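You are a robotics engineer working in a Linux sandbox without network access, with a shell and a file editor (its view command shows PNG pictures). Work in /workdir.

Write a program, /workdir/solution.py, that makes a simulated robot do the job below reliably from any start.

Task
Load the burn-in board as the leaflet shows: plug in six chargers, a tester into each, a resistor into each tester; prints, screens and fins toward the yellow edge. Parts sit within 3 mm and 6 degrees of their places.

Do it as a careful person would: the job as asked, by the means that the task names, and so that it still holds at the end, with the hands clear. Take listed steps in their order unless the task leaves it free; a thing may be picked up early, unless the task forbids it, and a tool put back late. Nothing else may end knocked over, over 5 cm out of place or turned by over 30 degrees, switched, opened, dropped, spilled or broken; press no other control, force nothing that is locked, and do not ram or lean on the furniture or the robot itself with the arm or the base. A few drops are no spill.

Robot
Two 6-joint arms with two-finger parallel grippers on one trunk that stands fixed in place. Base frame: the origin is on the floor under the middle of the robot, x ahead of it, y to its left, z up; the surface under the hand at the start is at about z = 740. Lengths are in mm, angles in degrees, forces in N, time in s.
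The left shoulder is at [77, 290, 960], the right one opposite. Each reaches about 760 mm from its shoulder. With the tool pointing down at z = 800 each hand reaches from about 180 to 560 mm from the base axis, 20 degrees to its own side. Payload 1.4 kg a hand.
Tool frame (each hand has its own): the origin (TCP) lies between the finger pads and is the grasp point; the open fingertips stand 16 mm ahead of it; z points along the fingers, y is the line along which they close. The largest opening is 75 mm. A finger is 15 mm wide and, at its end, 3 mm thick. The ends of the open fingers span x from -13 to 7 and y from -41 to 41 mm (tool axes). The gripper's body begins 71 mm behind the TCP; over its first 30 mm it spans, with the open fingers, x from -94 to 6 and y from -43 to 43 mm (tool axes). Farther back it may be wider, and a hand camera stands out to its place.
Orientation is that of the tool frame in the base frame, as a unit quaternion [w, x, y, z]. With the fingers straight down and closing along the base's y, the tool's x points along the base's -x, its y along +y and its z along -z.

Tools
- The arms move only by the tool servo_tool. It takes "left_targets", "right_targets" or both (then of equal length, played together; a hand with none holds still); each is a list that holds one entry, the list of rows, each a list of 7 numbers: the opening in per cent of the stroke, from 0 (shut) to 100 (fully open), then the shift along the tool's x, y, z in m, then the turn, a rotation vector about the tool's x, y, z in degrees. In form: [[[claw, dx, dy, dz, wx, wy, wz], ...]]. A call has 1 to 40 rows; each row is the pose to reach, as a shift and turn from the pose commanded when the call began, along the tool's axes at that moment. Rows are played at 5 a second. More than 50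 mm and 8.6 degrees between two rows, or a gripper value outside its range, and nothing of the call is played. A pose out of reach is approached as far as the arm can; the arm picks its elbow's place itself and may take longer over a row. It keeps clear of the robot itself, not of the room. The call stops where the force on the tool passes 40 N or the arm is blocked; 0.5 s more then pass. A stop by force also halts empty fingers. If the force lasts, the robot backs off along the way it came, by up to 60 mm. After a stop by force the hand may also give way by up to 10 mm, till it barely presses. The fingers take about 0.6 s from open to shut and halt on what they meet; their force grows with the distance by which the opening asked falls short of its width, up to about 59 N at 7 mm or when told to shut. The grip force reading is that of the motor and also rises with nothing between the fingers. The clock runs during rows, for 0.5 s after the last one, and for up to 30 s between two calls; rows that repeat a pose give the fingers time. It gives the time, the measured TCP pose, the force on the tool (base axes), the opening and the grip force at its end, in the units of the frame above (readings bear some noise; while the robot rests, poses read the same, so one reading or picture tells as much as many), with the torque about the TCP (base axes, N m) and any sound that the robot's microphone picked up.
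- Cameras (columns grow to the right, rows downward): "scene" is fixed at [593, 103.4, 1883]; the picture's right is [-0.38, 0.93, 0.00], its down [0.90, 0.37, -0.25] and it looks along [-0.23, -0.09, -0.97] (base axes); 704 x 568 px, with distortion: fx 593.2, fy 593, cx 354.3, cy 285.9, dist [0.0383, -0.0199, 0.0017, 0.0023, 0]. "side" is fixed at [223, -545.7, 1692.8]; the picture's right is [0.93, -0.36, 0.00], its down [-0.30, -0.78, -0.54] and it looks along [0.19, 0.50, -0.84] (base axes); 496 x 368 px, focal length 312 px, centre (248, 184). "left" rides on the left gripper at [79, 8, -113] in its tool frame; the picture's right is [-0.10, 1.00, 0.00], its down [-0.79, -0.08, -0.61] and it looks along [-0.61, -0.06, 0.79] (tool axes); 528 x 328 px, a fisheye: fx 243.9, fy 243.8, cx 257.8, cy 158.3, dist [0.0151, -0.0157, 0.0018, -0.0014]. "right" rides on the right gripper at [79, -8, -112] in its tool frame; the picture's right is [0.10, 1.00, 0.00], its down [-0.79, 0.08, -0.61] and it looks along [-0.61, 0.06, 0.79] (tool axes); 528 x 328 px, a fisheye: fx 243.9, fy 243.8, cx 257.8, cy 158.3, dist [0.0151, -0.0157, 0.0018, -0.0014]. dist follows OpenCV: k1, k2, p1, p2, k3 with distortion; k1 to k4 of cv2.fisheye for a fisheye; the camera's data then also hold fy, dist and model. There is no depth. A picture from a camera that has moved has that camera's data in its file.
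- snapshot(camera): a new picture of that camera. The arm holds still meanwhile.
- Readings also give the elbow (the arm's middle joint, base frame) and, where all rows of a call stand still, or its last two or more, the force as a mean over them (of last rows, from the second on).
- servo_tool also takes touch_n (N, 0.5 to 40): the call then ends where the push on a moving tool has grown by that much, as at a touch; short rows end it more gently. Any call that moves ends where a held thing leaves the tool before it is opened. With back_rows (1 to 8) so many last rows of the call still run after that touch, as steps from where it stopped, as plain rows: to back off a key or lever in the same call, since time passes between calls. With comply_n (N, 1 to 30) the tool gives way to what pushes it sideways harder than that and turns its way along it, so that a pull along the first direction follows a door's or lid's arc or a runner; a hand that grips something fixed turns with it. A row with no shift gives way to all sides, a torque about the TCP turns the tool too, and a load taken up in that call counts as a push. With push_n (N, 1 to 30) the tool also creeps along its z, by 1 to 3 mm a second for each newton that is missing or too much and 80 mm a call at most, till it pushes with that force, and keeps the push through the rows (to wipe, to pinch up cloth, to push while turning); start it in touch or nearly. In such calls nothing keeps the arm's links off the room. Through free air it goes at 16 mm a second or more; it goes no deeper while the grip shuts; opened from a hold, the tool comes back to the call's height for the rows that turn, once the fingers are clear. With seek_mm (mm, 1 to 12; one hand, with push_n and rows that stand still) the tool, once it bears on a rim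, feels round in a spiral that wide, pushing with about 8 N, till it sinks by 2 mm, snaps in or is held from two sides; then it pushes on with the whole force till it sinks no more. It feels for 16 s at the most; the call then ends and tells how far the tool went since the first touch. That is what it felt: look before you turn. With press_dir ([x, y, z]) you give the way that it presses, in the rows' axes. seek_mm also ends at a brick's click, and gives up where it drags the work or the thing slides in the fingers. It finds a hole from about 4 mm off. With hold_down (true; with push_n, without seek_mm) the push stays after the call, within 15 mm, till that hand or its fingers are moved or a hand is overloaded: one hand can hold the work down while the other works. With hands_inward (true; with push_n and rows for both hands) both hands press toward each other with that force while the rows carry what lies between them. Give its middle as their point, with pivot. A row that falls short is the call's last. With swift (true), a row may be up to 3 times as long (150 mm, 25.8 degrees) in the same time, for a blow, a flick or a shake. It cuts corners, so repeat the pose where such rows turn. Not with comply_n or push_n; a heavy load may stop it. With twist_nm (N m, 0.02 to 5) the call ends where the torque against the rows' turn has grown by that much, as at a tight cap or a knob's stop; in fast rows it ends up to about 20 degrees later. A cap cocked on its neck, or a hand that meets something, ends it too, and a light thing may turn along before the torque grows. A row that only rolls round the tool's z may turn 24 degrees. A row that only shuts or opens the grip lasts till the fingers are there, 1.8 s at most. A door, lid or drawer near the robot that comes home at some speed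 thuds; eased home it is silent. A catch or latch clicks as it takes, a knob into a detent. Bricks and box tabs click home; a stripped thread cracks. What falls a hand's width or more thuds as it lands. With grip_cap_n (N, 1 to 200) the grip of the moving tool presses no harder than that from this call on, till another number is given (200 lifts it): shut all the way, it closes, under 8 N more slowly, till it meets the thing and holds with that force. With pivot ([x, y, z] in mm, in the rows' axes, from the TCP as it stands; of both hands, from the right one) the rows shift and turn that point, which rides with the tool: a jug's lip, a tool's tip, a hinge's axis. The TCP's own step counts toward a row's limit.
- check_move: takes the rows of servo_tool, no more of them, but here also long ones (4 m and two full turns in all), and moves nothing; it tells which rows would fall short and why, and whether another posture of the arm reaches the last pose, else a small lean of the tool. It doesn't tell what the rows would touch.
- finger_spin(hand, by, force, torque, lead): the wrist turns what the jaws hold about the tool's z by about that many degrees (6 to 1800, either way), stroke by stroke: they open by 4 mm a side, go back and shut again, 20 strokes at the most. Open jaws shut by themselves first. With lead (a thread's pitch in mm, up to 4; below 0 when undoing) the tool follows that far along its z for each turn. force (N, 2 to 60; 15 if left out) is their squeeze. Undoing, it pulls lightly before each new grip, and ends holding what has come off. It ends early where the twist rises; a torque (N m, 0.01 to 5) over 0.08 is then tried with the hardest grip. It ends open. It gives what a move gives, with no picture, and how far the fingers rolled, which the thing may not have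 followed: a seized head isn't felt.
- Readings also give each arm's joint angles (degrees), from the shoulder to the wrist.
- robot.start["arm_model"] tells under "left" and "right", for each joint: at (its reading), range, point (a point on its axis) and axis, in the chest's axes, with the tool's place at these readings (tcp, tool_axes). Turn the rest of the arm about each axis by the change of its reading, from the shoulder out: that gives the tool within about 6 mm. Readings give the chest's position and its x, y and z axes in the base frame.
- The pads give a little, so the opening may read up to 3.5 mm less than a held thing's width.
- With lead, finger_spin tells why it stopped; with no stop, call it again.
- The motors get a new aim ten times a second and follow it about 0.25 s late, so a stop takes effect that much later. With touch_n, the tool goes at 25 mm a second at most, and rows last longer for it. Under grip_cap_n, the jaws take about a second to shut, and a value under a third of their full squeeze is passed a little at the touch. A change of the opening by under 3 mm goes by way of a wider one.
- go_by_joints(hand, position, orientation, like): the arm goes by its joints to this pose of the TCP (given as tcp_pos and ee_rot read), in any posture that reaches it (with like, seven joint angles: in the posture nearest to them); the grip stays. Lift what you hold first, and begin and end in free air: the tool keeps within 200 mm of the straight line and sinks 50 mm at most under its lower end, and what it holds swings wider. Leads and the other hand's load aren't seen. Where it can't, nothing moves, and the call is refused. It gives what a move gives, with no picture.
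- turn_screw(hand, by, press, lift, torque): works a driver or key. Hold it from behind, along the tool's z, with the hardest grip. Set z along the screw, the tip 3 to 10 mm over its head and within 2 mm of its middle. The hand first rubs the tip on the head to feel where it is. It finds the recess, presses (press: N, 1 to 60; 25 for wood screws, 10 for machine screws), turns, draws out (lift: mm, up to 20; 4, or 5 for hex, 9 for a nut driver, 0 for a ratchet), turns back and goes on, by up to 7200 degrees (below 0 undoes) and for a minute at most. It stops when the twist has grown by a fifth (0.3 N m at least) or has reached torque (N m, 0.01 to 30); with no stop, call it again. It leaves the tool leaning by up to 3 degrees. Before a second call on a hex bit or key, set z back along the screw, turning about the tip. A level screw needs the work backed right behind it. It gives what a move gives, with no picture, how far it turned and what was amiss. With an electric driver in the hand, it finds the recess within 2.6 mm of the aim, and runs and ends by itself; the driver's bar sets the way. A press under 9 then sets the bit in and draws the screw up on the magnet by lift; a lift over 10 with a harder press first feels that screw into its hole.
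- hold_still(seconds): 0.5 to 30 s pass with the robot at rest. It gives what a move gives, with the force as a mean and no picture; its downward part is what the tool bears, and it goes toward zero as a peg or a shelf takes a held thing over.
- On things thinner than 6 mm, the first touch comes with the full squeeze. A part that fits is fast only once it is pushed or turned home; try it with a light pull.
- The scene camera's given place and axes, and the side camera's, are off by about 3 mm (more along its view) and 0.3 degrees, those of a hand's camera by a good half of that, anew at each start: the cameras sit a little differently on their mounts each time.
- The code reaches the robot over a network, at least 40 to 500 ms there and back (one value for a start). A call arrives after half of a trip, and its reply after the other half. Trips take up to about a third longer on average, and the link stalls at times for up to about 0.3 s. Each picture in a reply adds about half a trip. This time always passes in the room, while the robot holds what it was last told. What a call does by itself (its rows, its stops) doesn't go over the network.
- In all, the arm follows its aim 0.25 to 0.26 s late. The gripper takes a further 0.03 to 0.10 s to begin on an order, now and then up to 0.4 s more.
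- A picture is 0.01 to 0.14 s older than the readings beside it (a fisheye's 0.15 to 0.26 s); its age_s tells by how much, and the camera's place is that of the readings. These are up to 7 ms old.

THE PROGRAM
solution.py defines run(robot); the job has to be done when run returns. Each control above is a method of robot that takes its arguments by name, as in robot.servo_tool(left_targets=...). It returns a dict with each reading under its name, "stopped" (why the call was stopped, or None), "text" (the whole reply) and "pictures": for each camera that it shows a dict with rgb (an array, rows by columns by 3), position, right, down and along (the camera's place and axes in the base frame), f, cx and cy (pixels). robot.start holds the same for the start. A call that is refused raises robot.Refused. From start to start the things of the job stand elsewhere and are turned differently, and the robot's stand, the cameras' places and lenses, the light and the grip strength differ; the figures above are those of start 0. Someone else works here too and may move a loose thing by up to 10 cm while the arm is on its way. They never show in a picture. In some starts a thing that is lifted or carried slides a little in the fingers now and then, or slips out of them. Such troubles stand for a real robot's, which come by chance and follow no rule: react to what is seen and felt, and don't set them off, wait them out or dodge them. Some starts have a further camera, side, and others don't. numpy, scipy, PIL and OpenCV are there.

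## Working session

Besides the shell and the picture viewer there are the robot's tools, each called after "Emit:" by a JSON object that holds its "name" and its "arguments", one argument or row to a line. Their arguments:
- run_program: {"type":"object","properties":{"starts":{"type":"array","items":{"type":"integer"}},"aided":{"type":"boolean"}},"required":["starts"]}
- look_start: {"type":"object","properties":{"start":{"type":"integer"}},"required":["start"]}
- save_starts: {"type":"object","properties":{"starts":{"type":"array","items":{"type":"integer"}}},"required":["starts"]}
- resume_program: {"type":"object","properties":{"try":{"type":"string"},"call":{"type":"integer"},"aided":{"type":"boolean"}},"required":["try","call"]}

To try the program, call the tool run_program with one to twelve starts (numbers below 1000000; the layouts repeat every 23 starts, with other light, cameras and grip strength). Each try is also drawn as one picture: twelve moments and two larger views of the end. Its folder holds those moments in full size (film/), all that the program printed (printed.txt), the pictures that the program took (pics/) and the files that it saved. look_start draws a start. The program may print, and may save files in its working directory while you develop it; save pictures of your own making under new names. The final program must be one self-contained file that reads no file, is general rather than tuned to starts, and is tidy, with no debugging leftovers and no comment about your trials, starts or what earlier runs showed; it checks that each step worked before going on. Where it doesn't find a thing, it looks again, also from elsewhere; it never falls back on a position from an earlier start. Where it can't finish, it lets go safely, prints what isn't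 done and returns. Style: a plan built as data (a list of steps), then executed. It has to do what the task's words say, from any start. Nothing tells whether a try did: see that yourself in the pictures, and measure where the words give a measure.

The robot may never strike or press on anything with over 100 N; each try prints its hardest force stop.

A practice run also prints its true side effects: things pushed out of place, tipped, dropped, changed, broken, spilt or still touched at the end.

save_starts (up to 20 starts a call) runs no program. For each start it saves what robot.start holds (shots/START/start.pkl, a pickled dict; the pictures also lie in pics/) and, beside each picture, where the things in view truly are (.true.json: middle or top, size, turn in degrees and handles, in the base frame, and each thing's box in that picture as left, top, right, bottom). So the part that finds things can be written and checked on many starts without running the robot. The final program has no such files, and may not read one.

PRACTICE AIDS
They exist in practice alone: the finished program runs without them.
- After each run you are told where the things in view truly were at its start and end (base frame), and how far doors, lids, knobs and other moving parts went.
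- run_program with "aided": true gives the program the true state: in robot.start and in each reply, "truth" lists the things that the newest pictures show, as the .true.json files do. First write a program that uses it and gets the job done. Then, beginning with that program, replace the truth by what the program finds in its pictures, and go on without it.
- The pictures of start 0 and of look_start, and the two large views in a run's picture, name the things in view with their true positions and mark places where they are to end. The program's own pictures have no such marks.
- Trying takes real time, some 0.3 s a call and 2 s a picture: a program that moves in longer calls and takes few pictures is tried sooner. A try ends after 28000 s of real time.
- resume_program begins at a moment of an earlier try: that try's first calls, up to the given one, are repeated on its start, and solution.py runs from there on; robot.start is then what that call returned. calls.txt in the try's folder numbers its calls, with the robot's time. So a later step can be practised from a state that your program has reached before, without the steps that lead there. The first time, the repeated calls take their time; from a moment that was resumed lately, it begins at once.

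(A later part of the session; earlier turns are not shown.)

```bash
cd /workdir; wc dev/base.py dev/kin.py dev/vis.py dev/geo.py dev/arm.py dev/job.py dev/exp.py; cat dev/job.py | head -520
```

```text
   67   309  2071 dev/base.py
   40   291  1916 dev/kin.py
  497  3358 25990 dev/vis.py
   90   793  5288 dev/geo.py
  513  3089 25190 dev/arm.py
  551  2859 24645 dev/job.py
  120   492  7868 dev/exp.py
 1878 11191 92968 total


# ---------------------------------------------------------------- choosing grasps and ways

PITCHES = np.arange(18, 64, 3)


@dataclass
class Carry:
    """One arm takes a part, with the tool at a pose in the part's frame, and brings it to a place."""

    cost: float
    arm: Hand
    part: Part
    grasp: np.ndarray
    place: Place


def easiest(carries):
    return min(carries, key=lambda carry: carry.cost)


def pitched(pitch, turn=0):
    """The tool's orientation: pointing down, then pitched forward, then turned about the vertical."""
    return rot(turn * Z) @ rot(-pitch * Y) @ DOWN


def opening_for(part, grasp):
    return abs(grasp[:3, 1]).round() @ part.spec.size + part.spec.room


def awkwardness(arm, tools, openings, obstacles):
    """How awkward poses of the tool are, for the arm's joints or for want of room: 0 is easy, over 1 is too much."""
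    points = np.array([apply(tool, outline(opening)) for tool, opening in zip(tools, openings)])
    room, tips = gaps(points, obstacles), outline(0)[:, 2] >= -30
    body = np.minimum(room, points[..., 2] - TABLE_Z)[:, ~tips].min(1)
    return np.max([arm.strain(tools), arm.strain(up(40) @ tools), 1.1 - body / 15, (2 - room[:, tips].min(1)) / 3], 0)


def grasp_costs(arm, part, place, grasps):
    """How awkward it is to handle a part at a place with each of these grasps; a loose part may cover the place."""
    T, costs = arm.where(place), np.full(len(grasps), np.inf)
    covered = clearance(apply(T, part.shape.edges['point']), moved(arm.frame(MAT), arm.world.items(MAT, part))) < 3
    tools = T @ grasps
    fair = (tools[:, 2, 2] < -0.4) & (abs(tools[:, 2, 1]) < 0.65)
    if fair.any() and (place is part.place or not covered):
        openings = [opening_for(part, grasp) for grasp in grasps[fair]]
        costs[fair] = awkwardness(arm, tools[fair], openings, arm.things(but=part))
    return costs + 2 * tools[:, 2, 1] ** 2 + covered


def route(arms, parts, goal):
    """The easiest carry of a seated part toward a socket: straight there, or to a seat where the other arm takes over."""
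    grasps, carries = np.array([pose(parts[0].spec.hold, pitched(pitch)) for pitch in PITCHES]), []
    shelves = [place for place in arms[0].world.free_seats(parts[0]) if place.station == parts[0].spec.shelf]

    def leg(arm, part, source, place):
        costs = np.maximum(*[grasp_costs(arm, part, end, grasps) for end in (source, place)]) + ((PITCHES - 30) / 40) ** 2
        return Carry(costs.min(), arm, part, grasps[costs.argmin()], place)

    for part, arm in product(parts, arms):
        carries.append(leg(arm, part, part.place, goal))
        for shelf in shelves if carries[-1].cost > 0.6 else ():
            carry = leg(arm, part, part.place, shelf)
            cost = max(carry.cost, leg(arm.other, part, shelf, goal).cost)
            carries.append(replace(carry, cost=max(cost + 0.1, 0.6 + 0.1 * cost)))
    return easiest(carries)


def clear_spot(obstacles, liked):
    spots = np.array([*liked, TABLE_Z]) + list(product(range(-60, 41, 20), range(-150, 151, 30), [0]))
    return max(spots, key=lambda spot: min(clearance(spot[None], obstacles), 100) - 0.3 * norm(spot[:2] - liked))


def places_on_mat(arm, part):
    """A part on each of its faces and turned every way, at a clear spot before each arm and one between them."""
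    spots = [clear_spot(arm.things(but=part), liked) for liked in ([370, -270], [320, 0], [370, 270])]
    return [Place(MAT, inv(arm.frame(MAT)) @ pose(spot, rot(turn * Z)) @ stance)
            for spot, stance, turn in product(spots, part.stances, range(0, 360, 30))]


def resting_place(arm, part, T):
    """The place of a part that is seen at about this pose: a seat, or flat on the mat, unless it leans on something."""
    for place in [part.last_place] * part.last_place.home + arm.world.free_seats(part):
        if (abs(untwist(inv(arm.where(place)) @ T)) < [14, 14, 5, 8, 8, 10]).all():
            return place
    if clearance(apply(T, part.shape.edges['point']), arm.things()) > 5:
        stance = max(part.stances, key=lambda stance: stance[2, :3] @ T[2, :3])
        turn = T[:3, :3] @ stance[:3, :3].T
        yaw = np.degrees(np.arctan2(turn[1, 0] - turn[0, 1], turn[0, 0] + turn[1, 1]))
        T = pose([*apply(T, part.middle)[:2], TABLE_Z], rot(yaw * Z)) @ stance
    return Place(MAT, inv(arm.frame(MAT)) @ T)


def regrasp(arms, part):
    """The first of the easiest carries that bring a loose part into a seat, if need be by way of its other faces."""
    turns, pitches = np.array(list(product(range(0, 360, 90), range(-180, 180, 5)))).T
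    grasps = np.array([pose(part.middle, pitched(*angles)) @ up(part.spec.size[0] / 3 - 16.5) for angles in zip(pitches, turns)])
    places = [part.place] + arms[0].world.free_seats(part) + places_on_mat(arms[0], part)
    costs = np.array([np.concatenate([grasp_costs(arm, part, place, grasps) for arm in arms]) for place in places])
    first, others = np.split(costs + 3 * costs ** 4, [1])
    for grasp in part.tried:
        first += np.tile(norm((grasps - grasp)[:, :3, :3], axis=(1, 2)) < 0.5, 2)
    to_go = np.array([np.inf if place.station == MAT else 0 for place in places[1:]])
    others[to_go == 0] += np.tile(np.where((turns == 0) & (pitches > 10), 0, np.inf), 2)
    for _ in range(5):
        onward = (others + to_go[:, None]).min(0) + 1.5
        to_go = np.minimum(to_go, (others + onward).min(1))
    hold = (first + onward).argmin()
    place = 1 + (others[:, hold] + to_go).argmin()
    TRACE('regrasp', (first + onward).min().round(2), costs[[0, place], hold])
    return Carry(costs[[0, place], hold].max(), arms[hold // len(grasps)], part, grasps[hold % len(grasps)], places[place])


def gate(arm, T, margin=30):
    """The easiest pose at travelling height from which the hand points at what lies under a working pose."""
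    points, obstacles, gates = outline(round(arm.width)), arm.things(), []
    tallest = max(apply(where, shape.corners)[:, 2].max() for shape, where in obstacles)
    rise = tallest + margin + (arm.held.spec.hold[2] + arm.held.spec.plug if arm.held else 25) - T[2, 3]
    if rise < 10:
        return up(max(rise, 0)) @ T
    axis, turn, across = T[:3, 1], T[:3, :3], unit(np.cross(Z, T[:3, 3] - shoulder(arm.hand)))
    if axis @ across < 0.55:
        axis, turn = across, Rotation.align_vectors(-Z, turn[:, 2])[0].as_matrix() @ turn
    for lean, swing in product(range(-56, 41, 8), (0, -20, 20)):
        R = rot(swing * Z) @ rot(lean * axis) @ turn
        if R[2, 2] < -0.45:
            G = pose(T[:3, 3] - 30 * Z + R[:, 2] * (rise + 30) / R[2, 2], R)
            room = clearance(np.vstack([apply(way, points) for way in between(T, G, 25, 90)]), obstacles)
            steep = np.cross(axis, R[:, 2])[2] > -0.1
            cost = arm.strain(G) + max(1 - room / 15, 0) + max(3.4 - G[0, 3] / 100, 0) + 0.7 * steep
            gates.append((cost + (lean / 70) ** 2 + (swing / 40) ** 2, G))
    return min(gates, key=lambda found: found[0])[1]


def vantage(arm, spot, turn):
    """An easy pose from which the camera sees a spot from near by, and from one side."""
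    out = spot - shoulder(arm.hand)
    turn += np.degrees(np.arctan2(out[1], out[0]))
    heights, pitches = np.array(list(product(range(45, 170, 20), range(0, 61, 10)))).T
    tools = np.array([pose(spot + height * Z, pitched(pitch, turn)) @ up(-30) for height, pitch in zip(heights, pitches)])
    costs = awkwardness(arm, up(-15) @ tools, [75] * len(tools), arm.things())
    return tools[np.argmin(costs ** 2 + heights / 200 + (pitches / 60) ** 2)]


# ---------------------------------------------------------------- handling

def fly(arm, goal):
    if not any(arm.move(*arm.crossing(gate(arm, arm.tool), goal)) for _ in range(2)):
        raise Trouble(f'the {arm.hand} arm is held up on its way')


def park(arm, aside=450):
    rest = pose([310, aside * SIDE[arm.hand], 980], pitched(15))
    if norm((arm.tool - rest)[:3, 3]) > 70:
        if arm.world.stations.keys() == SLOTS.keys():
            fly(arm, rest)
        else:
            arm.jump(inverse(arm.hand, rest))


def travel(arm, goal):
    park(arm.other)
    fly(arm, goal)


def back_off(arm):
    if not arm.held and not arm.opening:
        arm.fingers(arm.width + 14)
    if arm.tool[2, 3] < TABLE_Z + 200:
        arm.reach(up(45) @ arm.tool, step=12)


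def approach(arm, station, goal, opening=0, part=None, limit=np.inf):
    """Come down to a pose over a station, looking on the way that all is where it should be."""
    travel(arm, gate(arm, goal()))
    arm.opening = opening
    for legs in range(len(between(arm.tool, goal(), 130, 90)), -1, -1):
        missing = arm.look(station, part)
        if missing:
            raise Lost(station, *missing)
        if arm.strain(goal()) > limit:
            raise Trouble(f'the {arm.held.kind} has slid too far in the fingers')
        if legs:
            arm.move(arm.tool @ twist(untwist(inv(arm.tool) @ goal()) / legs))


def way_out(arm, part, tool):
    """The shift, up along the fingers' faces, that takes the tool's fingertips clear of a part between them."""
    rise = apply(arm.where(part), part.shape.corners)[:, 2].max() + (38 if part.station == MAT else 25) - tool[2, 3]
    way = Z - tool[2, 1] * tool[:3, 1]
    return way * max(rise, 42) / way[2]


def pick(arm, part, grasp):
    station, opening, tcp = part.station, opening_for(part, grasp), np.zeros(3)

    def goal():
        return arm.where(part) @ grasp

    def above():
        return pose(way_out(arm, part, goal())) @ goal()

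    approach(arm, station, above, opening, part)
    TRACE('at', arm, 'above', above)
    if norm((arm.tool - above())[:2, 3]) > 7 or abs(untwist(arm.tool @ inv(above()))[3:]).max() > 3:
        arm.move(above())
        arm.look(station, part)
    arm.nudge(tcp, goal()[:3, 3], way_out(arm, part, goal()), 3.5)
    arm.reach(goal(), step=12)
    if part in arm.look(station, part) or norm((arm.tool - goal())[:3, 3]) > 9:
        TRACE('at', arm, 'down', goal)
        raise Lost(station, part)
    TRACE('at', arm, 'down', goal)
    arm.nudge(tcp, goal()[:3, 3], Z, 1.2)
    arm.fingers(0)
    if not 0.62 < arm.width / (opening - part.spec.room) < 1.12:
        TRACE('width', arm.width)
        raise Lost(station, part)
    arm.look(station, part)
    TRACE('at', arm, 'shut', goal)
    arm.take_up(part)
    TRACE('picked', arm)
    arm.reach(up(part.spec.plug + 25) @ arm.tool)


def release(arm, place):
    part, arm.held = arm.held, None
    part.put(place)
    arm.fingers(arm.held_width + part.spec.room - 1.5)
    arm.reach(pose(way_out(arm, part, arm.tool)) @ arm.tool, step=12)


def confirm(arm, part):
    if part in arm.look(part.station, part):
        part.put(None, arm.where(part)[:3, 3])
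        raise Trouble(f'the {part.kind} has not stayed where it was put')


def lay(arm, place, limit):
    """Set the held part down on the mat."""
    part = arm.held

    def goal():
        return arm.where(place) @ inv(arm.load)

    def miss():
        return apply(inv(arm.frame(MAT)) @ arm.tool @ arm.load, part.middle) - apply(place.pose, part.middle)

    approach(arm, MAT, lambda: up(35) @ goal(), limit=limit)
    arm.reach(up(2) @ goal())
    TRACE('at', arm, 'over', goal)
    arm.land(apply(arm.load, part.middle), miss()[2] + 5)
    arm.relax()
    TRACE('at', arm, 'laid', goal)
    release(arm, Place(MAT, pose(miss() * [1, 1, 0]) @ place.pose))
    confirm(arm, part)


def set_aside(arm):
    """Lower the held part to a clear spot of the mat, as it hangs, and let go."""
    tool = pose(clear_spot(arm.things(), [370, 270 * SIDE[arm.hand]]), pitched(10))
    tool = up(TABLE_Z + 1 - apply(tool @ arm.load, arm.held.shape.corners)[:, 2].min()) @ tool
    travel(arm, gate(arm, tool))
    arm.move(up(40) @ tool)
    arm.reach(tool, step=5)
    arm.fingers(arm.width + arm.lose_load().spec.room)
    arm.reach(up(60) @ arm.tool)


class Plugging:
    """Brings the held part's plug into a seat: lightly, or pressed home."""

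    OFFSETS = (0, 0, 0.8, -0.8, 0, 1.5, -1.5, 2.3, -2.3, 0)

    def __init__(self, arm, place):
        self.arm, self.part, self.place = arm, arm.held, place

    def mouth(self):
        below = sorted(self.arm.world.on(self.place.station, self.place.slot), key=lambda part: part.pose[2, 3])
        return self.arm.where(below[-1]) @ up(below[-1].spec.size[2]) if below else self.arm.where(self.place)

    def tip(self):
        return apply(self.arm.load, self.part.tip)

    def way(self):
        """The way that the plug goes when the shoulder alone lifts it by a mm."""
        way = self.arm.levers(self.tip())[:, 1]
        return way / way[2]

    def hover(self):
        return pose(4 * self.way()) @ self.mouth() @ pose(-self.part.tip) @ inv(self.arm.load)

    def miss(self):
        return untwist(inv(self.mouth()) @ self.arm.tool @ self.arm.load @ pose(self.part.tip))

    def aim(self, offset):
        """Hold the plug just over the mouth, offset in the direction that the camera judges least well."""
        arm = self.arm
        for _ in range(5):
            miss = self.miss()
            if not 1.2 < miss[2] < 8.5 or norm(miss[:2]) > 8 or abs(miss[3:]).max() > 2.5:
                if miss[2] < 14:
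                    arm.reach(up(18 - miss[2]) @ arm.tool)
                    arm.move(up(16) @ self.hover())
                arm.reach(self.hover(), step=5)
            aside = offset * np.cross(arm.tool[:3, 1], Z)
            arm.nudge(self.tip(), self.mouth()[:3, 3] + aside, self.way(), 0.45)
            arm.look(self.place.station)
            gap = apply(arm.tool, self.tip()) - self.mouth()[:3, 3] - aside
            TRACE('at', arm, 'hover', np.r_[(gap - self.way() * gap[2])[:2], self.miss()[2:]])
            if norm(gap - self.way() * gap[2]) < 0.7 and abs(self.miss()[3:]).max() < 3:
                break

    def enter(self):
        """Lower the plug, press it if it has found the mouth, and tell whether it is in."""
        arm, spec = self.arm, self.part.spec
        arm.land(arm.load[:3, 3], max(self.miss()[2], 0) + 2)
        arm.look(self.place.station)
        miss = self.miss()
        TRACE('at', arm, 'landed', miss)
        if norm(miss[:2]) > 6 or miss[2] > (-1.5 if norm(miss[:2]) < 2 else -4.5):
            return False
        for force in spec.forces if self.place.home else (8,):
            if arm.snapped or force > 21 and not -spec.plug - 6 < self.miss()[2] < -3:
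                break
            arm.press(arm.load[:3, 3], force)
            TRACE('at', arm, f'press {force}', self.miss())
        arm.relax()
        arm.look(self.place.station)
        TRACE('at', arm, 'seated', self.miss() - np.r_[self.part.tip, 0, 0, 0])
        miss = self.miss()
        return arm.snapped or norm(miss[:2]) < 6 and miss[2] < (0.8 - spec.plug if self.place.home else -3.5)

    def let_go(self):
        """Set the part straight and release it. In a tray it sinks to its seat; left loosely in the board, it stands proud."""
        arm, place = self.arm, self.place
        if place.home:
            arm.nudge(apply(arm.load, 17 * Z), apply(arm.where(place), 17 * Z), Z, 1.8, pulses=2)
        elif place.station == 'board':
            place = replace(place, pose=place.pose @ up(self.miss()[2] + self.part.spec.plug))
        release(arm, place)
        confirm(arm, self.part)
        TRACE('play', self.part.play, place.pose[2, 3].round(1), 'snapped' if arm.snapped else 'NO SNAP' * place.home)

    def run(self, limit):
        approach(self.arm, self.place.station, lambda: up(20) @ self.hover(), limit=limit)
        self.arm.snapped = False
        for offset in self.OFFSETS:
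            self.aim(offset)
            if self.enter():
                return self.let_go()
            TRACE('AGAIN')
            self.arm.reach(up(18 - self.miss()[2]) @ self.arm.tool)
        raise Trouble(f'the {self.part.kind} does not enter')


def put(arm, place, limit=np.inf):
    """Bring the held part to a place, unless that strains the arm beyond the limit."""
    if place.station == MAT:
        lay(arm, place, limit)
    else:
        Plugging(arm, place).run(limit)


def inspect(arm, part, spot, first):
    """Look at a spot from two sides, and tell whether the part is there."""
    arm.opening, views = 75, []
    travel(arm, gate(arm, vantage(arm, spot, -25)))
    for turn in (-25, 25):
        arm.move(vantage(arm, spot, turn))
        views.append(arm.view())
    T = PoseSearch(views, first, part.shape, part.middle, spot).run()
    TRACE('searched', arm, part, spot, views, T)
    if T is not None:
        part.put(resting_place(arm, part, T))
    return bool(part.place)


# ---------------------------------------------------------------- the job

class Job:
    def __init__(self, robot):
        self.robot, self.world = robot, World()
        self.cameras = [camera for camera in ('scene', 'side') if camera in robot.start['pictures']]
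        self.first = {}    # each camera's overview before anything is touched
        self.arms = left, right = [Hand(robot, hand, self.world) for hand in SIDE]
        left.other, right.other = right, left

    def picture(self, camera):
        return Picture(self.robot.snapshot(camera=camera)['pictures'][camera])

    def pictures(self):
        """The whole table from each fixed camera: with the arms out of the way, then with them elsewhere."""
        for aside, camera in product((450, 170), self.cameras):
            for arm in self.arms:
                park(arm, aside)
            yield camera, self.picture(camera)

    def survey(self, *stations):
        """Find where stations stand."""
        wanted = list(stations)
        for _, pic in self.pictures():
            for station in list(wanted):
                T, cost = find_on_table(pic, self.world.items(station))
                TRACE('found', station, untwist(T)[[0, 1, 5]], cost)
                if cost < 0.52:
                    wanted.remove(station)
                    self.world.stations[station] = T
                    for arm in self.arms:
                        arm.calibration.forget(station)
            if not wanted:
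                return
        raise Trouble(f'no camera finds the {wanted[0]}')

    def search(self, part):
        """Find a part that has gone astray: at what is odd on the table, or where it was last."""
        tried, part.searches = [], part.searches + 1
        for camera, pic in self.pictures():
            spots = Overview(pic, self.world.everything()).new_spots(self.first[camera], part.lost_at)
            for spot in [*spots[:2], np.append(part.lost_at[:2], TABLE_Z + 20), *spots[2:]]:
                arm = min(self.arms, key=lambda arm: norm(spot - shoulder(arm.hand)))
                if 240 < spot[0] < 700 and all(norm(spot - other) > 15 for other in tried):
                    tried.append(spot)
                    with self.coping(arm):
                        if inspect(arm, part, spot, self.first['scene']):
                            return
        print(f'a {part.kind} is not found')

    def look_again(self, lost, arm):
        """A loose part that is missed has gone astray, and so has a seated one the second time; else its tray has moved."""
        astray = [part for part in lost.parts if part.missed or part.station == MAT]
        for part in lost.parts:
            part.missed = True
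        for part in astray:
            part.put(None, arm.where(part)[:3, 3])
        if not astray:
            self.survey(lost.station)

    @contextmanager
    def coping(self, arm):
        """Where something goes wrong, say so, back off and look again."""
        try:
            yield
        except Trouble as trouble:
            print(trouble)
            TRACE('trouble', self, arm, trouble)
            with suppress(Trouble):
                back_off(arm)
                if isinstance(trouble, Lost):
                    self.look_again(trouble, arm)

    def prepare(self):
        for arm in self.arms:
            park(arm)
            arm.find_fingers()
        self.survey(*SLOTS)
        self.first = {camera: Overview(self.picture(camera), self.world.everything()) for camera in self.cameras}

    def calibrate(self, hand, kind, sockets):
        """Look at the nearest tray and along the board, so that the arm's errors are known before it touches anything."""
        arm, spec = self.arms[list(SIDE).index(hand)], KINDS[kind]
        part, grasps = self.world.on(spec.tray)[1], np.array([pose(spec.hold + 35 * Z, pitched(p)) for p in PITCHES])
        for place, liked in zip([part.place] * 2 + [seat('charger', 'board', k) for k in sockets], (20, 42, 28, 44)):
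            for pitch in (liked, 35, 50):
                with self.coping(arm):
                    costs = grasp_costs(arm, part, place, grasps) + ((PITCHES - pitch) / 40) ** 2
                    travel(arm, gate(arm, arm.where(place) @ grasps[costs.argmin()], 45))
                    arm.look(place.station)
                    break
            else:
                raise Trouble(f'the {hand} arm does not find its bearings')

    def next_carry(self, kind, socket):
        """Loose parts are cleared first, if they are easy to take; of seated ones, those that are in front."""
        loose = [regrasp(self.arms, part) for part in self.world.on(MAT) if len(part.tried) < 10]
        if loose and easiest(loose).cost < 1:
            return easiest(loose)
        carries = [carry for carry in loose if carry.part.kind == kind]
        waiting = self.world.waiting(kind)
        if waiting:
            waiting = [part for part in waiting if part.station != part.spec.tray] or waiting
            front = min(part.place.pose[0, 3] for part in waiting)
            waiting = [part for part in waiting if part.place.pose[0, 3] == front]
            waiting = [part for part in waiting if kind == 'tester' and part.place.slot == socket and not loose] or waiting
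            carries.append(route(self.arms, waiting, seat(kind, 'board', socket, home=True)))
        if not carries or easiest(carries).cost > 2.5:
            raise Trouble(f'no {kind} can be brought to socket {socket + 1}')
        return easiest(carries)

    def carry_out(self, carry):
        """If the part can't be brought to its place, it goes to a free seat, or else onto the mat."""
        arm, part = carry.arm, carry.part
        TRACE('route', carry)
        if part.station == MAT:
            part.tried.append(carry.grasp)
        with self.coping(arm):
            pick(arm, part, carry.grasp)
            put(arm, carry.place, max(1, carry.cost + 0.3))
        if arm.held:
            seats = {place: grasp_costs(arm, part, place, inv(arm.load)[None])[0] for place in self.world.free_seats(part)}
            for place in sorted(seats, key=seats.get)[:2]:
                if arm.held and seats[place] < 1.3:
                    with self.coping(arm):
                        put(arm, place)
        if arm.held:
            with self.coping(arm):
                set_aside(arm)

    def load(self, kind, socket):
        """Fill a socket up to a part of this kind."""
        for _ in range(14):
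            for part in self.world.parts:
                if part.lost_at is not None and part.searches < (1 if self.world.waiting(part.kind) else 2):
                    self.search(part)
            lacking = self.world.lacking(socket)
            if kind not in lacking:
                return
            self.carry_out(self.next_carry(lacking[0], socket))
        raise Trouble(f'socket {socket + 1} does not take a {kind}')
```

```bash
cd /workdir; tail -n 32 dev/job.py; cat dev/arm.py
```

```text
        raise Trouble(f'socket {socket + 1} does not take a {kind}')

    def finish(self):
        for arm in self.arms:
            with self.coping(arm):
                if arm.held:
                    set_aside(arm)
                park(arm)
        for socket in range(6):
            for kind in self.world.lacking(socket):
                print(f'not done: the {kind} of socket {socket + 1}')


PLAN = [(Job.prepare,),
        (Job.calibrate, 'right', 'resistor', (5, 3)),
        (Job.calibrate, 'left', 'charger', (0, 2)),
        *[(Job.load, 'charger', socket) for socket in reversed(range(6))],
        *[(Job.load, 'tester', socket) for socket in range(6)],
        *[(Job.load, 'resistor', socket) for socket in range(6)] * 2]    # the second round makes up for what is left


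def run(robot):
    job = Job(robot)
    for step, *arguments in PLAN:
        TRACE('step', job, step, arguments)
        try:
            step(job, *arguments)
        except Trouble as trouble:
            print(trouble)
            if step is not Job.load or any(arm.held for arm in job.arms):
                break
    job.finish()


# ---------------------------------------------------------------- what is known of the table

PLAY = np.array([0.4, 0.4, 0.1, 0.7, 1.0, 2.0])     # of a part in its seat
CREEP = np.array([0.4, 0.2, 0.4, 0.5, 1.0, 0.5])    # of a part that is held firmly
SLIDE = np.array([5, 0.5, 5, 1, 10, 2.0])           # of a part that slides in the fingers
SHOVE = np.array([5, 5, 3, 2, 2, 6.0])              # of a loose part between two pictures


class Trouble(Exception):
    """A step cannot go on as planned."""


class Lost(Trouble):
    """A station, or some of its parts, are not where they were."""

    def __init__(self, station, *parts):
        super().__init__(f'a {parts[0].kind} is not where it was' if parts else f'the camera does not find the {station}')
        self.station, self.parts = station, parts


@dataclass(eq=False)
class Place:
    """Where a part rests: in a slot of a station, or loose on the mat, whose frame is the board's."""

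    station: str
    pose: np.ndarray
    slot: int = None
    home: bool = False    # pressed in where it belongs


def seat(kind, station, slot, home=False):
    return Place(station, pose([*SLOTS[station][slot], KINDS[kind].levels[station]]), slot, home)


class Part:
    def __init__(self, kind, slot):
        self.kind, self.spec, self.shape = kind, KINDS[kind], SHAPES[kind]
        self.middle, self.tip = self.spec.size[2] / 2 * Z, -self.spec.plug * Z
        self.tried = []    # the grasps that were tried on it as it lay loose
        self.put(seat(kind, self.spec.tray, slot))

    def put(self, place, lost_at=None):
        """With no place, the part is held, or it went astray at the given point."""
        self.place, self.station, self.home = place, place and place.station, bool(place and place.home)
        self.last_place, self.lost_at = place or self.last_place, lost_at
        self.missed, self.searches = False, 0
        self.play, self.spread = np.zeros(6), PLAY
        if (self.kind, self.station) == ('resistor', 'board'):
            self.spread = PLAY * [2.5, 2, 1, 1.4, 1.4, 1]
        elif self.station == 'board' and not self.home:
            self.spread = PLAY * [1, 1, 10, 1, 1, 1]

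    @property
    def pose(self):
        return self.place.pose @ twist(self.play)

    @property
    def stances(self):
        """The poses in which it rests on level ground, with its middle over the origin: on any side but its plug."""
        hull = ConvexHull(self.shape.corners - self.middle).equations
        faces = [hull[(hull[:, :3] @ side / -hull[:, 3]).argmax()] for side in (X, -X, Y, -Y, Z)]
        return [pose(-face[3] * Z, Rotation.align_vectors(-Z, face[:3])[0].as_matrix()) @ pose(-self.middle) for face in faces]


class World:
    def __init__(self):
        self.stations = {}
        self.parts = [Part(kind, slot) for kind in KINDS for slot in range(6)]

    def on(self, station, slot=None):
        return [part for part in self.parts if part.station == station and slot in (None, part.place.slot)]

    def waiting(self, kind):
        return [part for part in self.parts if part.kind == kind and part.station in SLOTS and not part.home]

    def lacking(self, socket):
        """The kinds of part that a socket still needs, from the lowest up."""
        return [kind for kind in KINDS if not any(part.home and part.kind == kind for part in self.on('board', socket))]

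    def items(self, station, but=None):
        parts = [(part.shape, part.pose) for part in self.on(station) if part is not but]
        return parts if station == MAT else [(SHAPES[station], np.eye(4))] + parts

    def everything(self):
        frames = {**self.stations, MAT: self.stations['board']}
        return [item for station, frame in frames.items() for item in moved(frame, self.items(station))]

    def free_seats(self, part):
        return [seat(part.kind, station, slot) for station in dict.fromkeys([part.spec.shelf, part.spec.tray])
                for slot in range(6) if not self.on(station, slot)]


class Calibration:
    """Learns from the hand's pictures how an arm's true pose differs from its readings (a Kalman filter).

    It holds each joint's error, a further error near the present posture, the tool's error, a shift of the whole arm,
    and how each station is shifted from where the scene camera saw it.
    """

    JOINTS, LOCAL, TOOL, ARM = slice(0, 6), slice(6, 12), slice(12, 18), slice(18, 21)
    STATIONS = {name: slice(21 + 6 * k, 27 + 6 * k) for k, name in enumerate(SLOTS)}
    LOCAL_SPREAD = np.array([0.3, 0.3, 0.4, 0.5, 0.5, 0.5])
    STATION_SPREAD = np.array([6, 6, 0.5, 0.05, 0.05, 1.5])
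    SPREAD = np.r_[[1, 1.5, 2, 4, 3, 5], LOCAL_SPREAD, [2, 2, 2, 0.5, 0.5, 0.5], [15, 10, 5], np.tile(STATION_SPREAD, len(SLOTS))]
    NOISE = np.diag([0.01] * 3 + [0.005] * 3)

    def __init__(self, hand):
        self.hand, self.last = hand, np.zeros(6)
        self.x, self.cov = np.zeros(len(self.SPREAD)), np.diag(self.SPREAD ** 2)

    def memory(self, q):
        return np.exp(-norm(q - self.last, axis=-1, keepdims=True) / 40)

    def offsets(self, q):
        return self.x[self.JOINTS] + self.memory(q) * self.x[self.LOCAL]

    def tool(self, q):
        return pose(self.x[self.ARM]) @ forward(self.hand, q + self.offsets(q))[0] @ twist(self.x[self.TOOL])

    def joints(self, T):
        q = true = inverse(self.hand, pose(-self.x[self.ARM]) @ T @ inv(twist(self.x[self.TOOL])))
        for _ in range(3):
            q = true - self.offsets(q)
        return q

    def shift(self, station):
        return twist(self.x[self.STATIONS[station]])

    def forget(self, station):
        k = self.STATIONS[station]
        self.x[k] = self.cov[k] = self.cov[:, k] = 0
        self.cov[k, k] = np.diag(self.STATION_SPREAD ** 2)

    def loosen(self, station, spread):
        """Allow that a tray has been moved; the board is bolted down."""
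        if station != 'board':
            k = self.STATIONS[station]
            self.cov[k, k] += np.diag(spread) ** 2

    def slopes(self, q, station, frame):
        T, J = forward(self.hand, q + self.offsets(q))
        J = np.vstack([np.radians(T[:3, :3].T @ J[:3]), T[:3, :3].T @ J[3:]])
        H = np.zeros((6, len(self.x)))
        H[:, self.JOINTS], H[:, self.LOCAL], H[:, self.TOOL], H[:3, self.ARM] = J, J, np.eye(6), T[:3, :3].T
        H[:, self.STATIONS[station]] = -adjoint(inv(self.tool(q)) @ frame)
        return H

    def arrive(self, q, station, frame):
        """Pass on to a new posture, and tell how unsure the tool's pose in the station is there."""
        self.loosen(station, self.STATION_SPREAD / 10)
        keep = np.ones(len(self.x))
        keep[self.LOCAL] = kept = self.memory(q)
        self.x, self.cov, self.last = keep * self.x, np.outer(keep, keep) * self.cov, q
        self.cov[self.LOCAL, self.LOCAL] += np.diag(self.LOCAL_SPREAD ** 2) * (1.3 - kept ** 2)
        H = self.slopes(q, station, frame)
        return np.sqrt(np.diag(H @ self.cov @ H.T))

    def learn(self, q, station, frame, seen, cov):
        H, news, noise = self.slopes(q, station, frame), untwist(inv(self.tool(q)) @ frame @ seen), cov + self.NOISE
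        if news @ inv(H @ self.cov @ H.T + noise) @ news > 40:
            TRACE('surprise', station, news)
            self.loosen(station, [30, 30, 0, 0, 0, 15])
        gain = self.cov @ H.T @ inv(H @ self.cov @ H.T + noise)
        self.x, self.cov = self.x + gain @ news, self.cov - gain @ H @ self.cov
        self.cov = (self.cov + self.cov.T) / 2


# ---------------------------------------------------------------- one arm

class Arm:
    """Moves an arm to true poses, although its joints are soft and stick: each joint is given an aim of its own."""

    STIFFNESS = np.array([80, 80, 80, 18, 18, 18])    # N m per radian
    SAG = np.array([0, -0.2, -0.2, 0, 0, 0])
    BASE, SHOULDER = np.eye(6)[:2]

    def __init__(self, robot, hand):
        self.robot, self.hand, self.other = robot, hand, None
        self.opening, self.snapped = 75.0, False
        self.take(robot.start)
        self.aim, self.aim_known = self.motors, False
        self.mount = self.given_mount = inv(self.reading) @ Picture(robot.start['pictures'][hand]).pose
        self.calibration = Calibration(hand)
        self.breakaway = np.full((2, 2), 2.0)    # the lead that frees each of two wrist joints, either way
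        self.held = self.held_width = None

    def take(self, reply):
        turn = Rotation.from_quat(np.roll(reply[self.hand + '_ee_rot'], -1))
        self.reading = pose(reply[self.hand + '_tcp_pos'], turn.as_matrix())
        self.width = reply[self.hand + '_grip_width']
        self.snapped |= 'snap' in str(reply.get('heard'))
        TRACE('heard', self, reply)
        return reply

    @property
    def motors(self):
        return inverse(self.hand, self.reading)

    @property
    def q(self):
        """The links' angles: the motors', less the play and the give of the gears."""
        q = self.motors
        lead = self.aim - q
        return q - self.BASE * (0.13 * np.tanh(lead[0] / 0.1) + 0.12 * lead[0]) - self.SHOULDER * 0.07 * lead[1]

    @property
    def slack(self):
        """The aim at which no joint is strained and the base joint rests against one side of its play."""
        q = self.q
        return q + self.BASE * np.copysign(0.42, self.aim[0] - q[0])

    @property
    def tool(self):
        return self.calibration.tool(self.q)

    def levers(self, point):
        """How far a point of the tool goes for a degree of each joint."""
        J = forward(self.hand, self.q + self.calibration.offsets(self.q))[1]
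        return np.radians(J[:3] + np.cross(J[3:].T, self.tool[:3, :3] @ point).T)

    def strain(self, T):
        """How near a pose is to the ends of the arm's reach and joints, or to the trunk: 0 is easy, over 1 is too near."""
        q = self.calibration.joints(T)
        elbow = np.minimum(q, inverse(self.hand, T))[..., 2]
        spare = np.minimum(np.delete(q - JOINT_MIN, 2, axis=-1).min(-1), (JOINT_MAX - q).min(-1))
        camera, inward = (T @ self.mount)[..., :2, 3], -SIDE[self.hand] * q[..., 0]
        room = np.minimum(norm(camera - shoulder(self.hand)[:2], axis=-1), norm(camera, axis=-1) - 50)
        return np.max([((-25 - elbow) / 35) ** 3, 1.25 - spare / 20, (170 - room) / 45, (inward - 55) / 10], 0).clip(0)

    @staticmethod
    def friction(q):
        """How far each joint trails its aim."""
        return np.array([0.6, 0.6 + 0.025 * max(q[1], 0), 1.0, 1.3, 1.2, 0.7])

    def lose_load(self):
        part, self.held = self.held, None
        part.put(None, self.tool[:3, 3])
        return part

    def check_grip(self):
        if self.held and self.width < self.held_width / 2:
            raise Trouble(f'the {self.lose_load().kind} has slipped out')

    def jump(self, q):
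        """Command joint angles outright; this also settles what the command is after a stop."""
        T = forward(self.hand, q)[0]
        turn = np.roll(Rotation.from_matrix(T[:3, :3]).as_quat(), 1)
        try:
            reply = self.take(self.robot.go_by_joints(hand=self.hand, position=T[:3, 3].tolist(), orientation=turn.tolist()))
        except self.robot.Refused:
            TRACE('REFUSED')
            return
        self.aim, self.aim_known = (self.motors, False) if reply['stopped'] else (q, True)

    def play(self, aims):
        """Play joint aims as rows; tell whether all were reached."""
        if not self.aim_known:
            self.jump(self.aim)
        aims, path = np.clip(aims, JOINT_MIN, JOINT_MAX), [forward(self.hand, self.aim)[0]]
        for q in aims:
            path += between(path[-1], forward(self.hand, q)[0], 45, 7.5)
        for first in range(1, len(path), 40):
            shifts = [untwist(inv(path[first - 1]) @ T) / np.repeat([1000, 1], 3) for T in path[first:first + 40]]
            rows = [[float(self.opening / 0.75), *shift.tolist()] for shift in shifts]
            reply = self.take(self.robot.servo_tool(**{self.hand + '_targets': [rows]}))
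            if reply['stopped'] or 'out of reach' in reply['text']:
                TRACE('STOP', reply['stopped'] or reply['text'].split('out of reach')[1][:130])
                reply = self.robot.hold_still(seconds=0.8)
                for arm in (self, self.other):
                    arm.take(reply)
                    arm.aim, arm.aim_known = arm.motors, False
                self.check_grip()
                return False
        self.aim = aims[-1]
        return True

    def move(self, *goals, step=35):
        """Go straight through true poses, each joint's aim leading by as much as its friction holds it back.

        Where the joints' errors change quickly, as they do near full stretch, go slowly, or the arm strays.
        """
        T, last, aims = self.tool, self.q, []
        lean, errors = np.sign(self.aim[0] - last[0]), [inverse(self.hand, T) - last]
        for goal in goals:
            way = between(T, goal, step, 5)
            for T in way:
                q = self.calibration.joints(T)
                errors.append(inverse(self.hand, T) - q)
                sense = np.clip((q - last) * len(way) / 0.3, -1, 1)
                lean = np.sign(sense[0]) if abs(sense[0]) > 0.3 else lean
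                sense[0] = lean * max(abs(sense[0]), 0.7)
                rows = 1 + int(max(abs(q - last).max() / 8, abs(errors[-1] - errors[-2]).max() / 0.8))
                aims += list(np.linspace(last, q, rows + 1)[1:] + self.SAG + self.friction(q) * sense)
                last = q
        return self.play(aims + aims[-1:] * 2)

    def crossing(self, start, goal):
        """Poses on the line between two, turned the way that keeps the wrist within its range."""
        ends = self.calibration.joints(start), self.calibration.joints(goal)
        n = 2 + int(abs(ends[1] - ends[0])[3:].max() / 45)
        points, postures = np.linspace(start[:3, 3], goal[:3, 3], n), np.linspace(*ends, n)
        return [start] + [pose(p, self.calibration.tool(q)[:3, :3]) for p, q in zip(points, postures)][1:-1] + [goal]

    def reach(self, goal, step=10):
        """Go up or down to a pose, stopping rather short of it, and make up the height with the shoulder."""
        sense = np.sign(goal[2, 3] - self.tool[2, 3])
        self.move(up(2 - 2 * sense) @ goal, step=step)
        for _ in range(3):
            short = goal[2, 3] - self.tool[2, 3]
            if short * sense < 2.5 + sense:
                break
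            self.play([self.aim + self.SHOULDER * np.clip(short, -8, 15) / self.levers(np.zeros(3))[2, 1]] * 2)

    def nudge(self, point, target, way, tolerance, pulses=8):
        """Pulse the wrist until a point of the tool lies on the line through the target along the given way."""
        flat = np.c_[np.eye(2), -way[:2] / way[2]]
        for _ in range(pulses):
            miss = flat @ (target - apply(self.tool, point))
            if norm(miss) < tolerance:
                break
            levers, slack = flat @ self.levers(point)[:, 3:5], self.slack
            wanted = np.clip(inv(levers) @ miss, -2, 2)
            wanted *= abs(wanted) * norm(levers, axis=0) > 0.6 * tolerance
            case = [0, 1], (wanted > 0).astype(int)
            pulse = np.sign(wanted) * self.breakaway[case] + 1.1 * wanted + 0.5 * np.tanh(wanted / 0.6)
            self.play([slack + np.r_[0, 0, 0, turn, 0] for turn in (pulse, wanted, wanted)])
            got = inv(levers) @ (miss - flat @ (target - apply(self.tool, point)))
            short = (wanted - got) * np.sign(wanted) / (abs(wanted) + abs(got) + 0.1)
            self.breakaway[case] = np.clip(self.breakaway[case] + 0.4 * short, 1.2, 3.2)

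    def bearing(self, point, force):
        """How far the joints' aims must lead for a point of the tool to bear down with this force."""
        return np.degrees(np.degrees(-self.levers(point)[2]) * force / 1000 / self.STIFFNESS)

    def land(self, point, sink):
        """Lower a point of the tool by about so many mm with the shoulder alone, and bear down lightly."""
        q = self.slack
        lowered = self.SHOULDER * (self.friction(q)[1] - sink / self.levers(point)[2, 1])
        self.play([q + lowered * k for k in (0.7, 0.85, 1, 1.1)]
                  + [q + lowered + self.bearing(point, force) for force in (3, 4.2, 5, 5)])

    def press(self, point, force):
        """Bear down for a second, and ease off."""
        self.play([self.slack + self.bearing(point, force * k) for k in (0.6, 0.85, 1, 1, 1, 1, 1, 1, 0.05, 0.05)])

    def relax(self):
        self.play([self.slack])

    def fingers(self, opening):
        self.opening = min(opening, 75)
        self.play([self.slack] * 4)


class Hand(Arm):
    """An arm with its camera, which tells where the tool is among the things and how a part lies in the fingers."""

    def __init__(self, robot, hand, world):
        super().__init__(robot, hand)
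        self.world = world
        self.grip = self.load = None    # the held part's pose in the tool: as it came to lie, and as last seen
        self.skin = self.last_picture = None

    def frame(self, station):
        station = 'board' if station == MAT else station
        return self.world.stations[station] @ self.calibration.shift(station)

    def where(self, thing):
        """The pose of a part or a place, as this arm reckons it."""
        return self.frame(thing.station) @ thing.pose

    def things(self, first=MAT, but=None):
        """All that stands on the table, beginning with one station."""
        return [item for station in dict.fromkeys([first, *self.world.stations, MAT])
                for item in moved(self.frame(station), self.world.items(station, but))]

    def scene(self, first, tool):
        """All that the camera may see with the tool at this pose: the gripper, its load, one station, the rest."""
        own = [(gripper(self.width), np.eye(4))] + ([(self.held.shape, self.load)] if self.held else [])
        return moved(inv(self.mount), own + moved(inv(tool), self.things(first)))

    def picture(self):
        """A picture taken after the arm has come to rest."""
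        for _ in range(3):
            pic, before = Picture(self.robot.snapshot(camera=self.hand)['pictures'][self.hand]), self.reading
            self.reading = pic.pose @ inv(self.given_mount)
            if norm((self.reading - before)[:3, 3]) < 1.5:
                break
        return pic

    def find_fingers(self):
        """Learn from the fingers' edges how the camera sits on its mount."""
        T = inv(self.mount)
        spread = [1.5, 1.5, 2.5, 0.2, 0.2, 0.2]
        fit, T = fit_item(self.picture(), [(gripper(self.width), T)], 0, np.eye(4), T, spread, (6, 4, 2))
        TRACE('fingers', fit.x.round(1), round(fit.share, 2))
        if fit.share > 0.5:
            self.mount = inv(T)

    def fit_station(self, pic, station, tool, wanted):
        """Fit the tool's pose in a station: first with its parts as last seen, then with each part free in its seat."""
        parts = self.world.on(station)
        plays = np.ravel([part.play for part in parts])

        def place(x):
            blocks = (x if len(x) > 6 else np.r_[x, plays]).reshape(-1, 6)
            T, placed = inv(tool @ twist(blocks[0])), []
            for k, local in enumerate([np.eye(4)] + [part.place.pose @ twist(b) for part, b in zip(parts, blocks[1:])]):
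                slopes = np.eye(6, len(x), 6 * k)
                slopes[:, :6] = -adjoint(inv(T @ local))
                placed.append((inv(self.mount) @ T @ local, slopes))
            return placed

        items, spread = self.scene(station, self.frame(station) @ tool), [8, 8, 8, 3, 3, 3]
        rigid = fit_edges(pic, items, wanted, place, spread, (6, 3))
        spread = np.concatenate([spread] + [part.spread for part in parts])
        return fit_edges(pic, items, wanted, place, spread, (2.5, 1.5), np.r_[rigid.x, plays])

    def locate(self, pic, station, widenings=(0, 1, 3, 6), least=0):
        """Learn where the tool is in a station, searching ever more widely; return the parts that don't show."""
        q, frame, parts = self.q, self.frame(station), self.world.on(station)
        doubt = self.calibration.arrive(q, station, frame)
        expected, best = inv(frame) @ self.tool, None
        wanted = np.arange(1 + len(parts)) + (2 if self.held else 1)
        for widen in widenings:
            tool, wide = expected, (min(doubt[:3].max(), 10) + 2 * widen, min(doubt[3:].max(), 4) + widen / 2)
            for spread in (wide, (3, 1.5)) if widen else ():
                items = self.scene(station, frame @ tool)
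                tool = tool @ inv(fit_colours(pic, items, wanted, inv(self.mount), np.repeat(spread, 3)))
            fit = self.fit_station(pic, station, tool, wanted)
            TRACE('look', self, pic, station, tool, fit, widen)
            tool = tool @ twist(fit.x[:6])
            likely = (abs(untwist(inv(expected) @ tool)) < 3 * doubt + np.repeat([14, 6], 3)).all()
            if likely and fit.share > 0.55 and fit.worth > (best.worth if best else least):
                best, seen = fit, tool
                missing = [part for part, good, count in zip(parts, fit.good[1:], fit.count[1:])
                           if count > 25 and good < 0.3 * count]
                enough = 0.8 if doubt.max() > 5 and not widen else 0.68
                if fit.good[0] >= 0.6 * fit.count[0] and fit.share > enough and (widen or not missing):
                    break
        if not best:
            raise Lost(station)
        self.calibration.learn(q, station, frame, seen, best.cov[:6, :6])
        for part, play in zip(parts, best.x[6:].reshape(-1, 6)):
            if part not in missing:
                part.play = play
        return missing

    def take_bearings(self, pic):
        """Away from the stations, learn where the tool is from those that show well."""
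        for station in self.world.stations:
            edges = apply(inv(self.tool @ self.mount) @ self.frame(station), SHAPES[station].edges['point'])
            if pic.shows(edges).mean() > 0.5:
                with suppress(Lost):
                    self.locate(pic, station, (0, 1), 25)

    def view(self):
        """A new picture, posed as this arm reckons, and all that should show in it."""
        pic = self.picture()
        self.take_bearings(pic)
        pic.pose = self.tool @ self.mount
        return pic, self.scene(MAT, self.tool)

    def take_up(self, part):
        """The fingers have shut on a part: note from the last picture how it lies in them."""
        self.grip = self.load = inv(self.tool) @ self.where(part)
        self.held, self.held_width = part, self.width
        part.put(None)
        self.skin = Skin(self.last_picture, self.scene(MAT, self.tool), 1)

    def track_load(self, pic):
        """Find the held part anew, since it may have slid in the fingers, and tell whether it shows."""
        items, frame = self.scene(MAT, self.tool), inv(self.mount)
        fit, load = fit_item(pic, items, 1, frame, self.grip, CREEP, (1.5, 1.5))
        if fit.share < 0.72 or (abs(fit.x) > 1.5 * CREEP).any():
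            by_skin = self.skin.find(pic, frame, self.load, 2 * SLIDE)
            for start, spread in ((by_skin, SLIDE * [0.4, 1, 0.4, 1, 0.4, 1]), (self.load, SLIDE)):
                slid, grip = fit_item(pic, items, 1, frame, start, spread, (2.5, 2, 1.5))
                TRACE('slid?', round(fit.share, 2), round(slid.share, 2), untwist(grip @ inv(self.load)))
                if slid.share > max(fit.share + 0.05, 0.35):
                    fit, load, self.grip = slid, grip, grip
        TRACE('load', fit)
        if fit.share > 0.35:
            self.load = load
        return fit.share > 0.35

    def track_loose(self, pic, part):
        """Find a loose part anew, and tell whether it is there."""
        frame = pose(apply(self.where(part), part.middle))
        local, items = inv(frame) @ self.where(part), self.scene(MAT, self.tool)
        seen_from = inv(self.tool @ self.mount) @ frame
        items.insert(1, items.pop(1 + self.world.on(MAT).index(part)))
        starts = local, fit_colours(pic, items, [1], seen_from, SHOVE) @ local
        fit, local = max((fit_item(pic, items, 1, seen_from, start, SHOVE, (4, 2.5, 1.5)) for start in starts),
                         key=lambda found: found[0].worth)
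        TRACE('loose', self, pic, part, fit, frame @ local)
        if fit.share > 0.35:
            part.put(Place(MAT, inv(self.frame(MAT)) @ frame @ local))
        return fit.share > 0.35

    def look(self, station, part=None):
        """Learn from a new picture where the tool, its load and a part to be picked are; return the parts that don't show."""
        self.check_grip()
        pic = self.last_picture = self.picture()
        if station == MAT:
            self.take_bearings(pic)
            missing = [part] if part and not self.track_loose(pic, part) else []
        else:
            missing = self.locate(pic, station)
        if self.held and not self.track_load(pic) and station != MAT:
            raise Trouble(f'the {self.held.kind} does not show between the fingers')
        return missing
```

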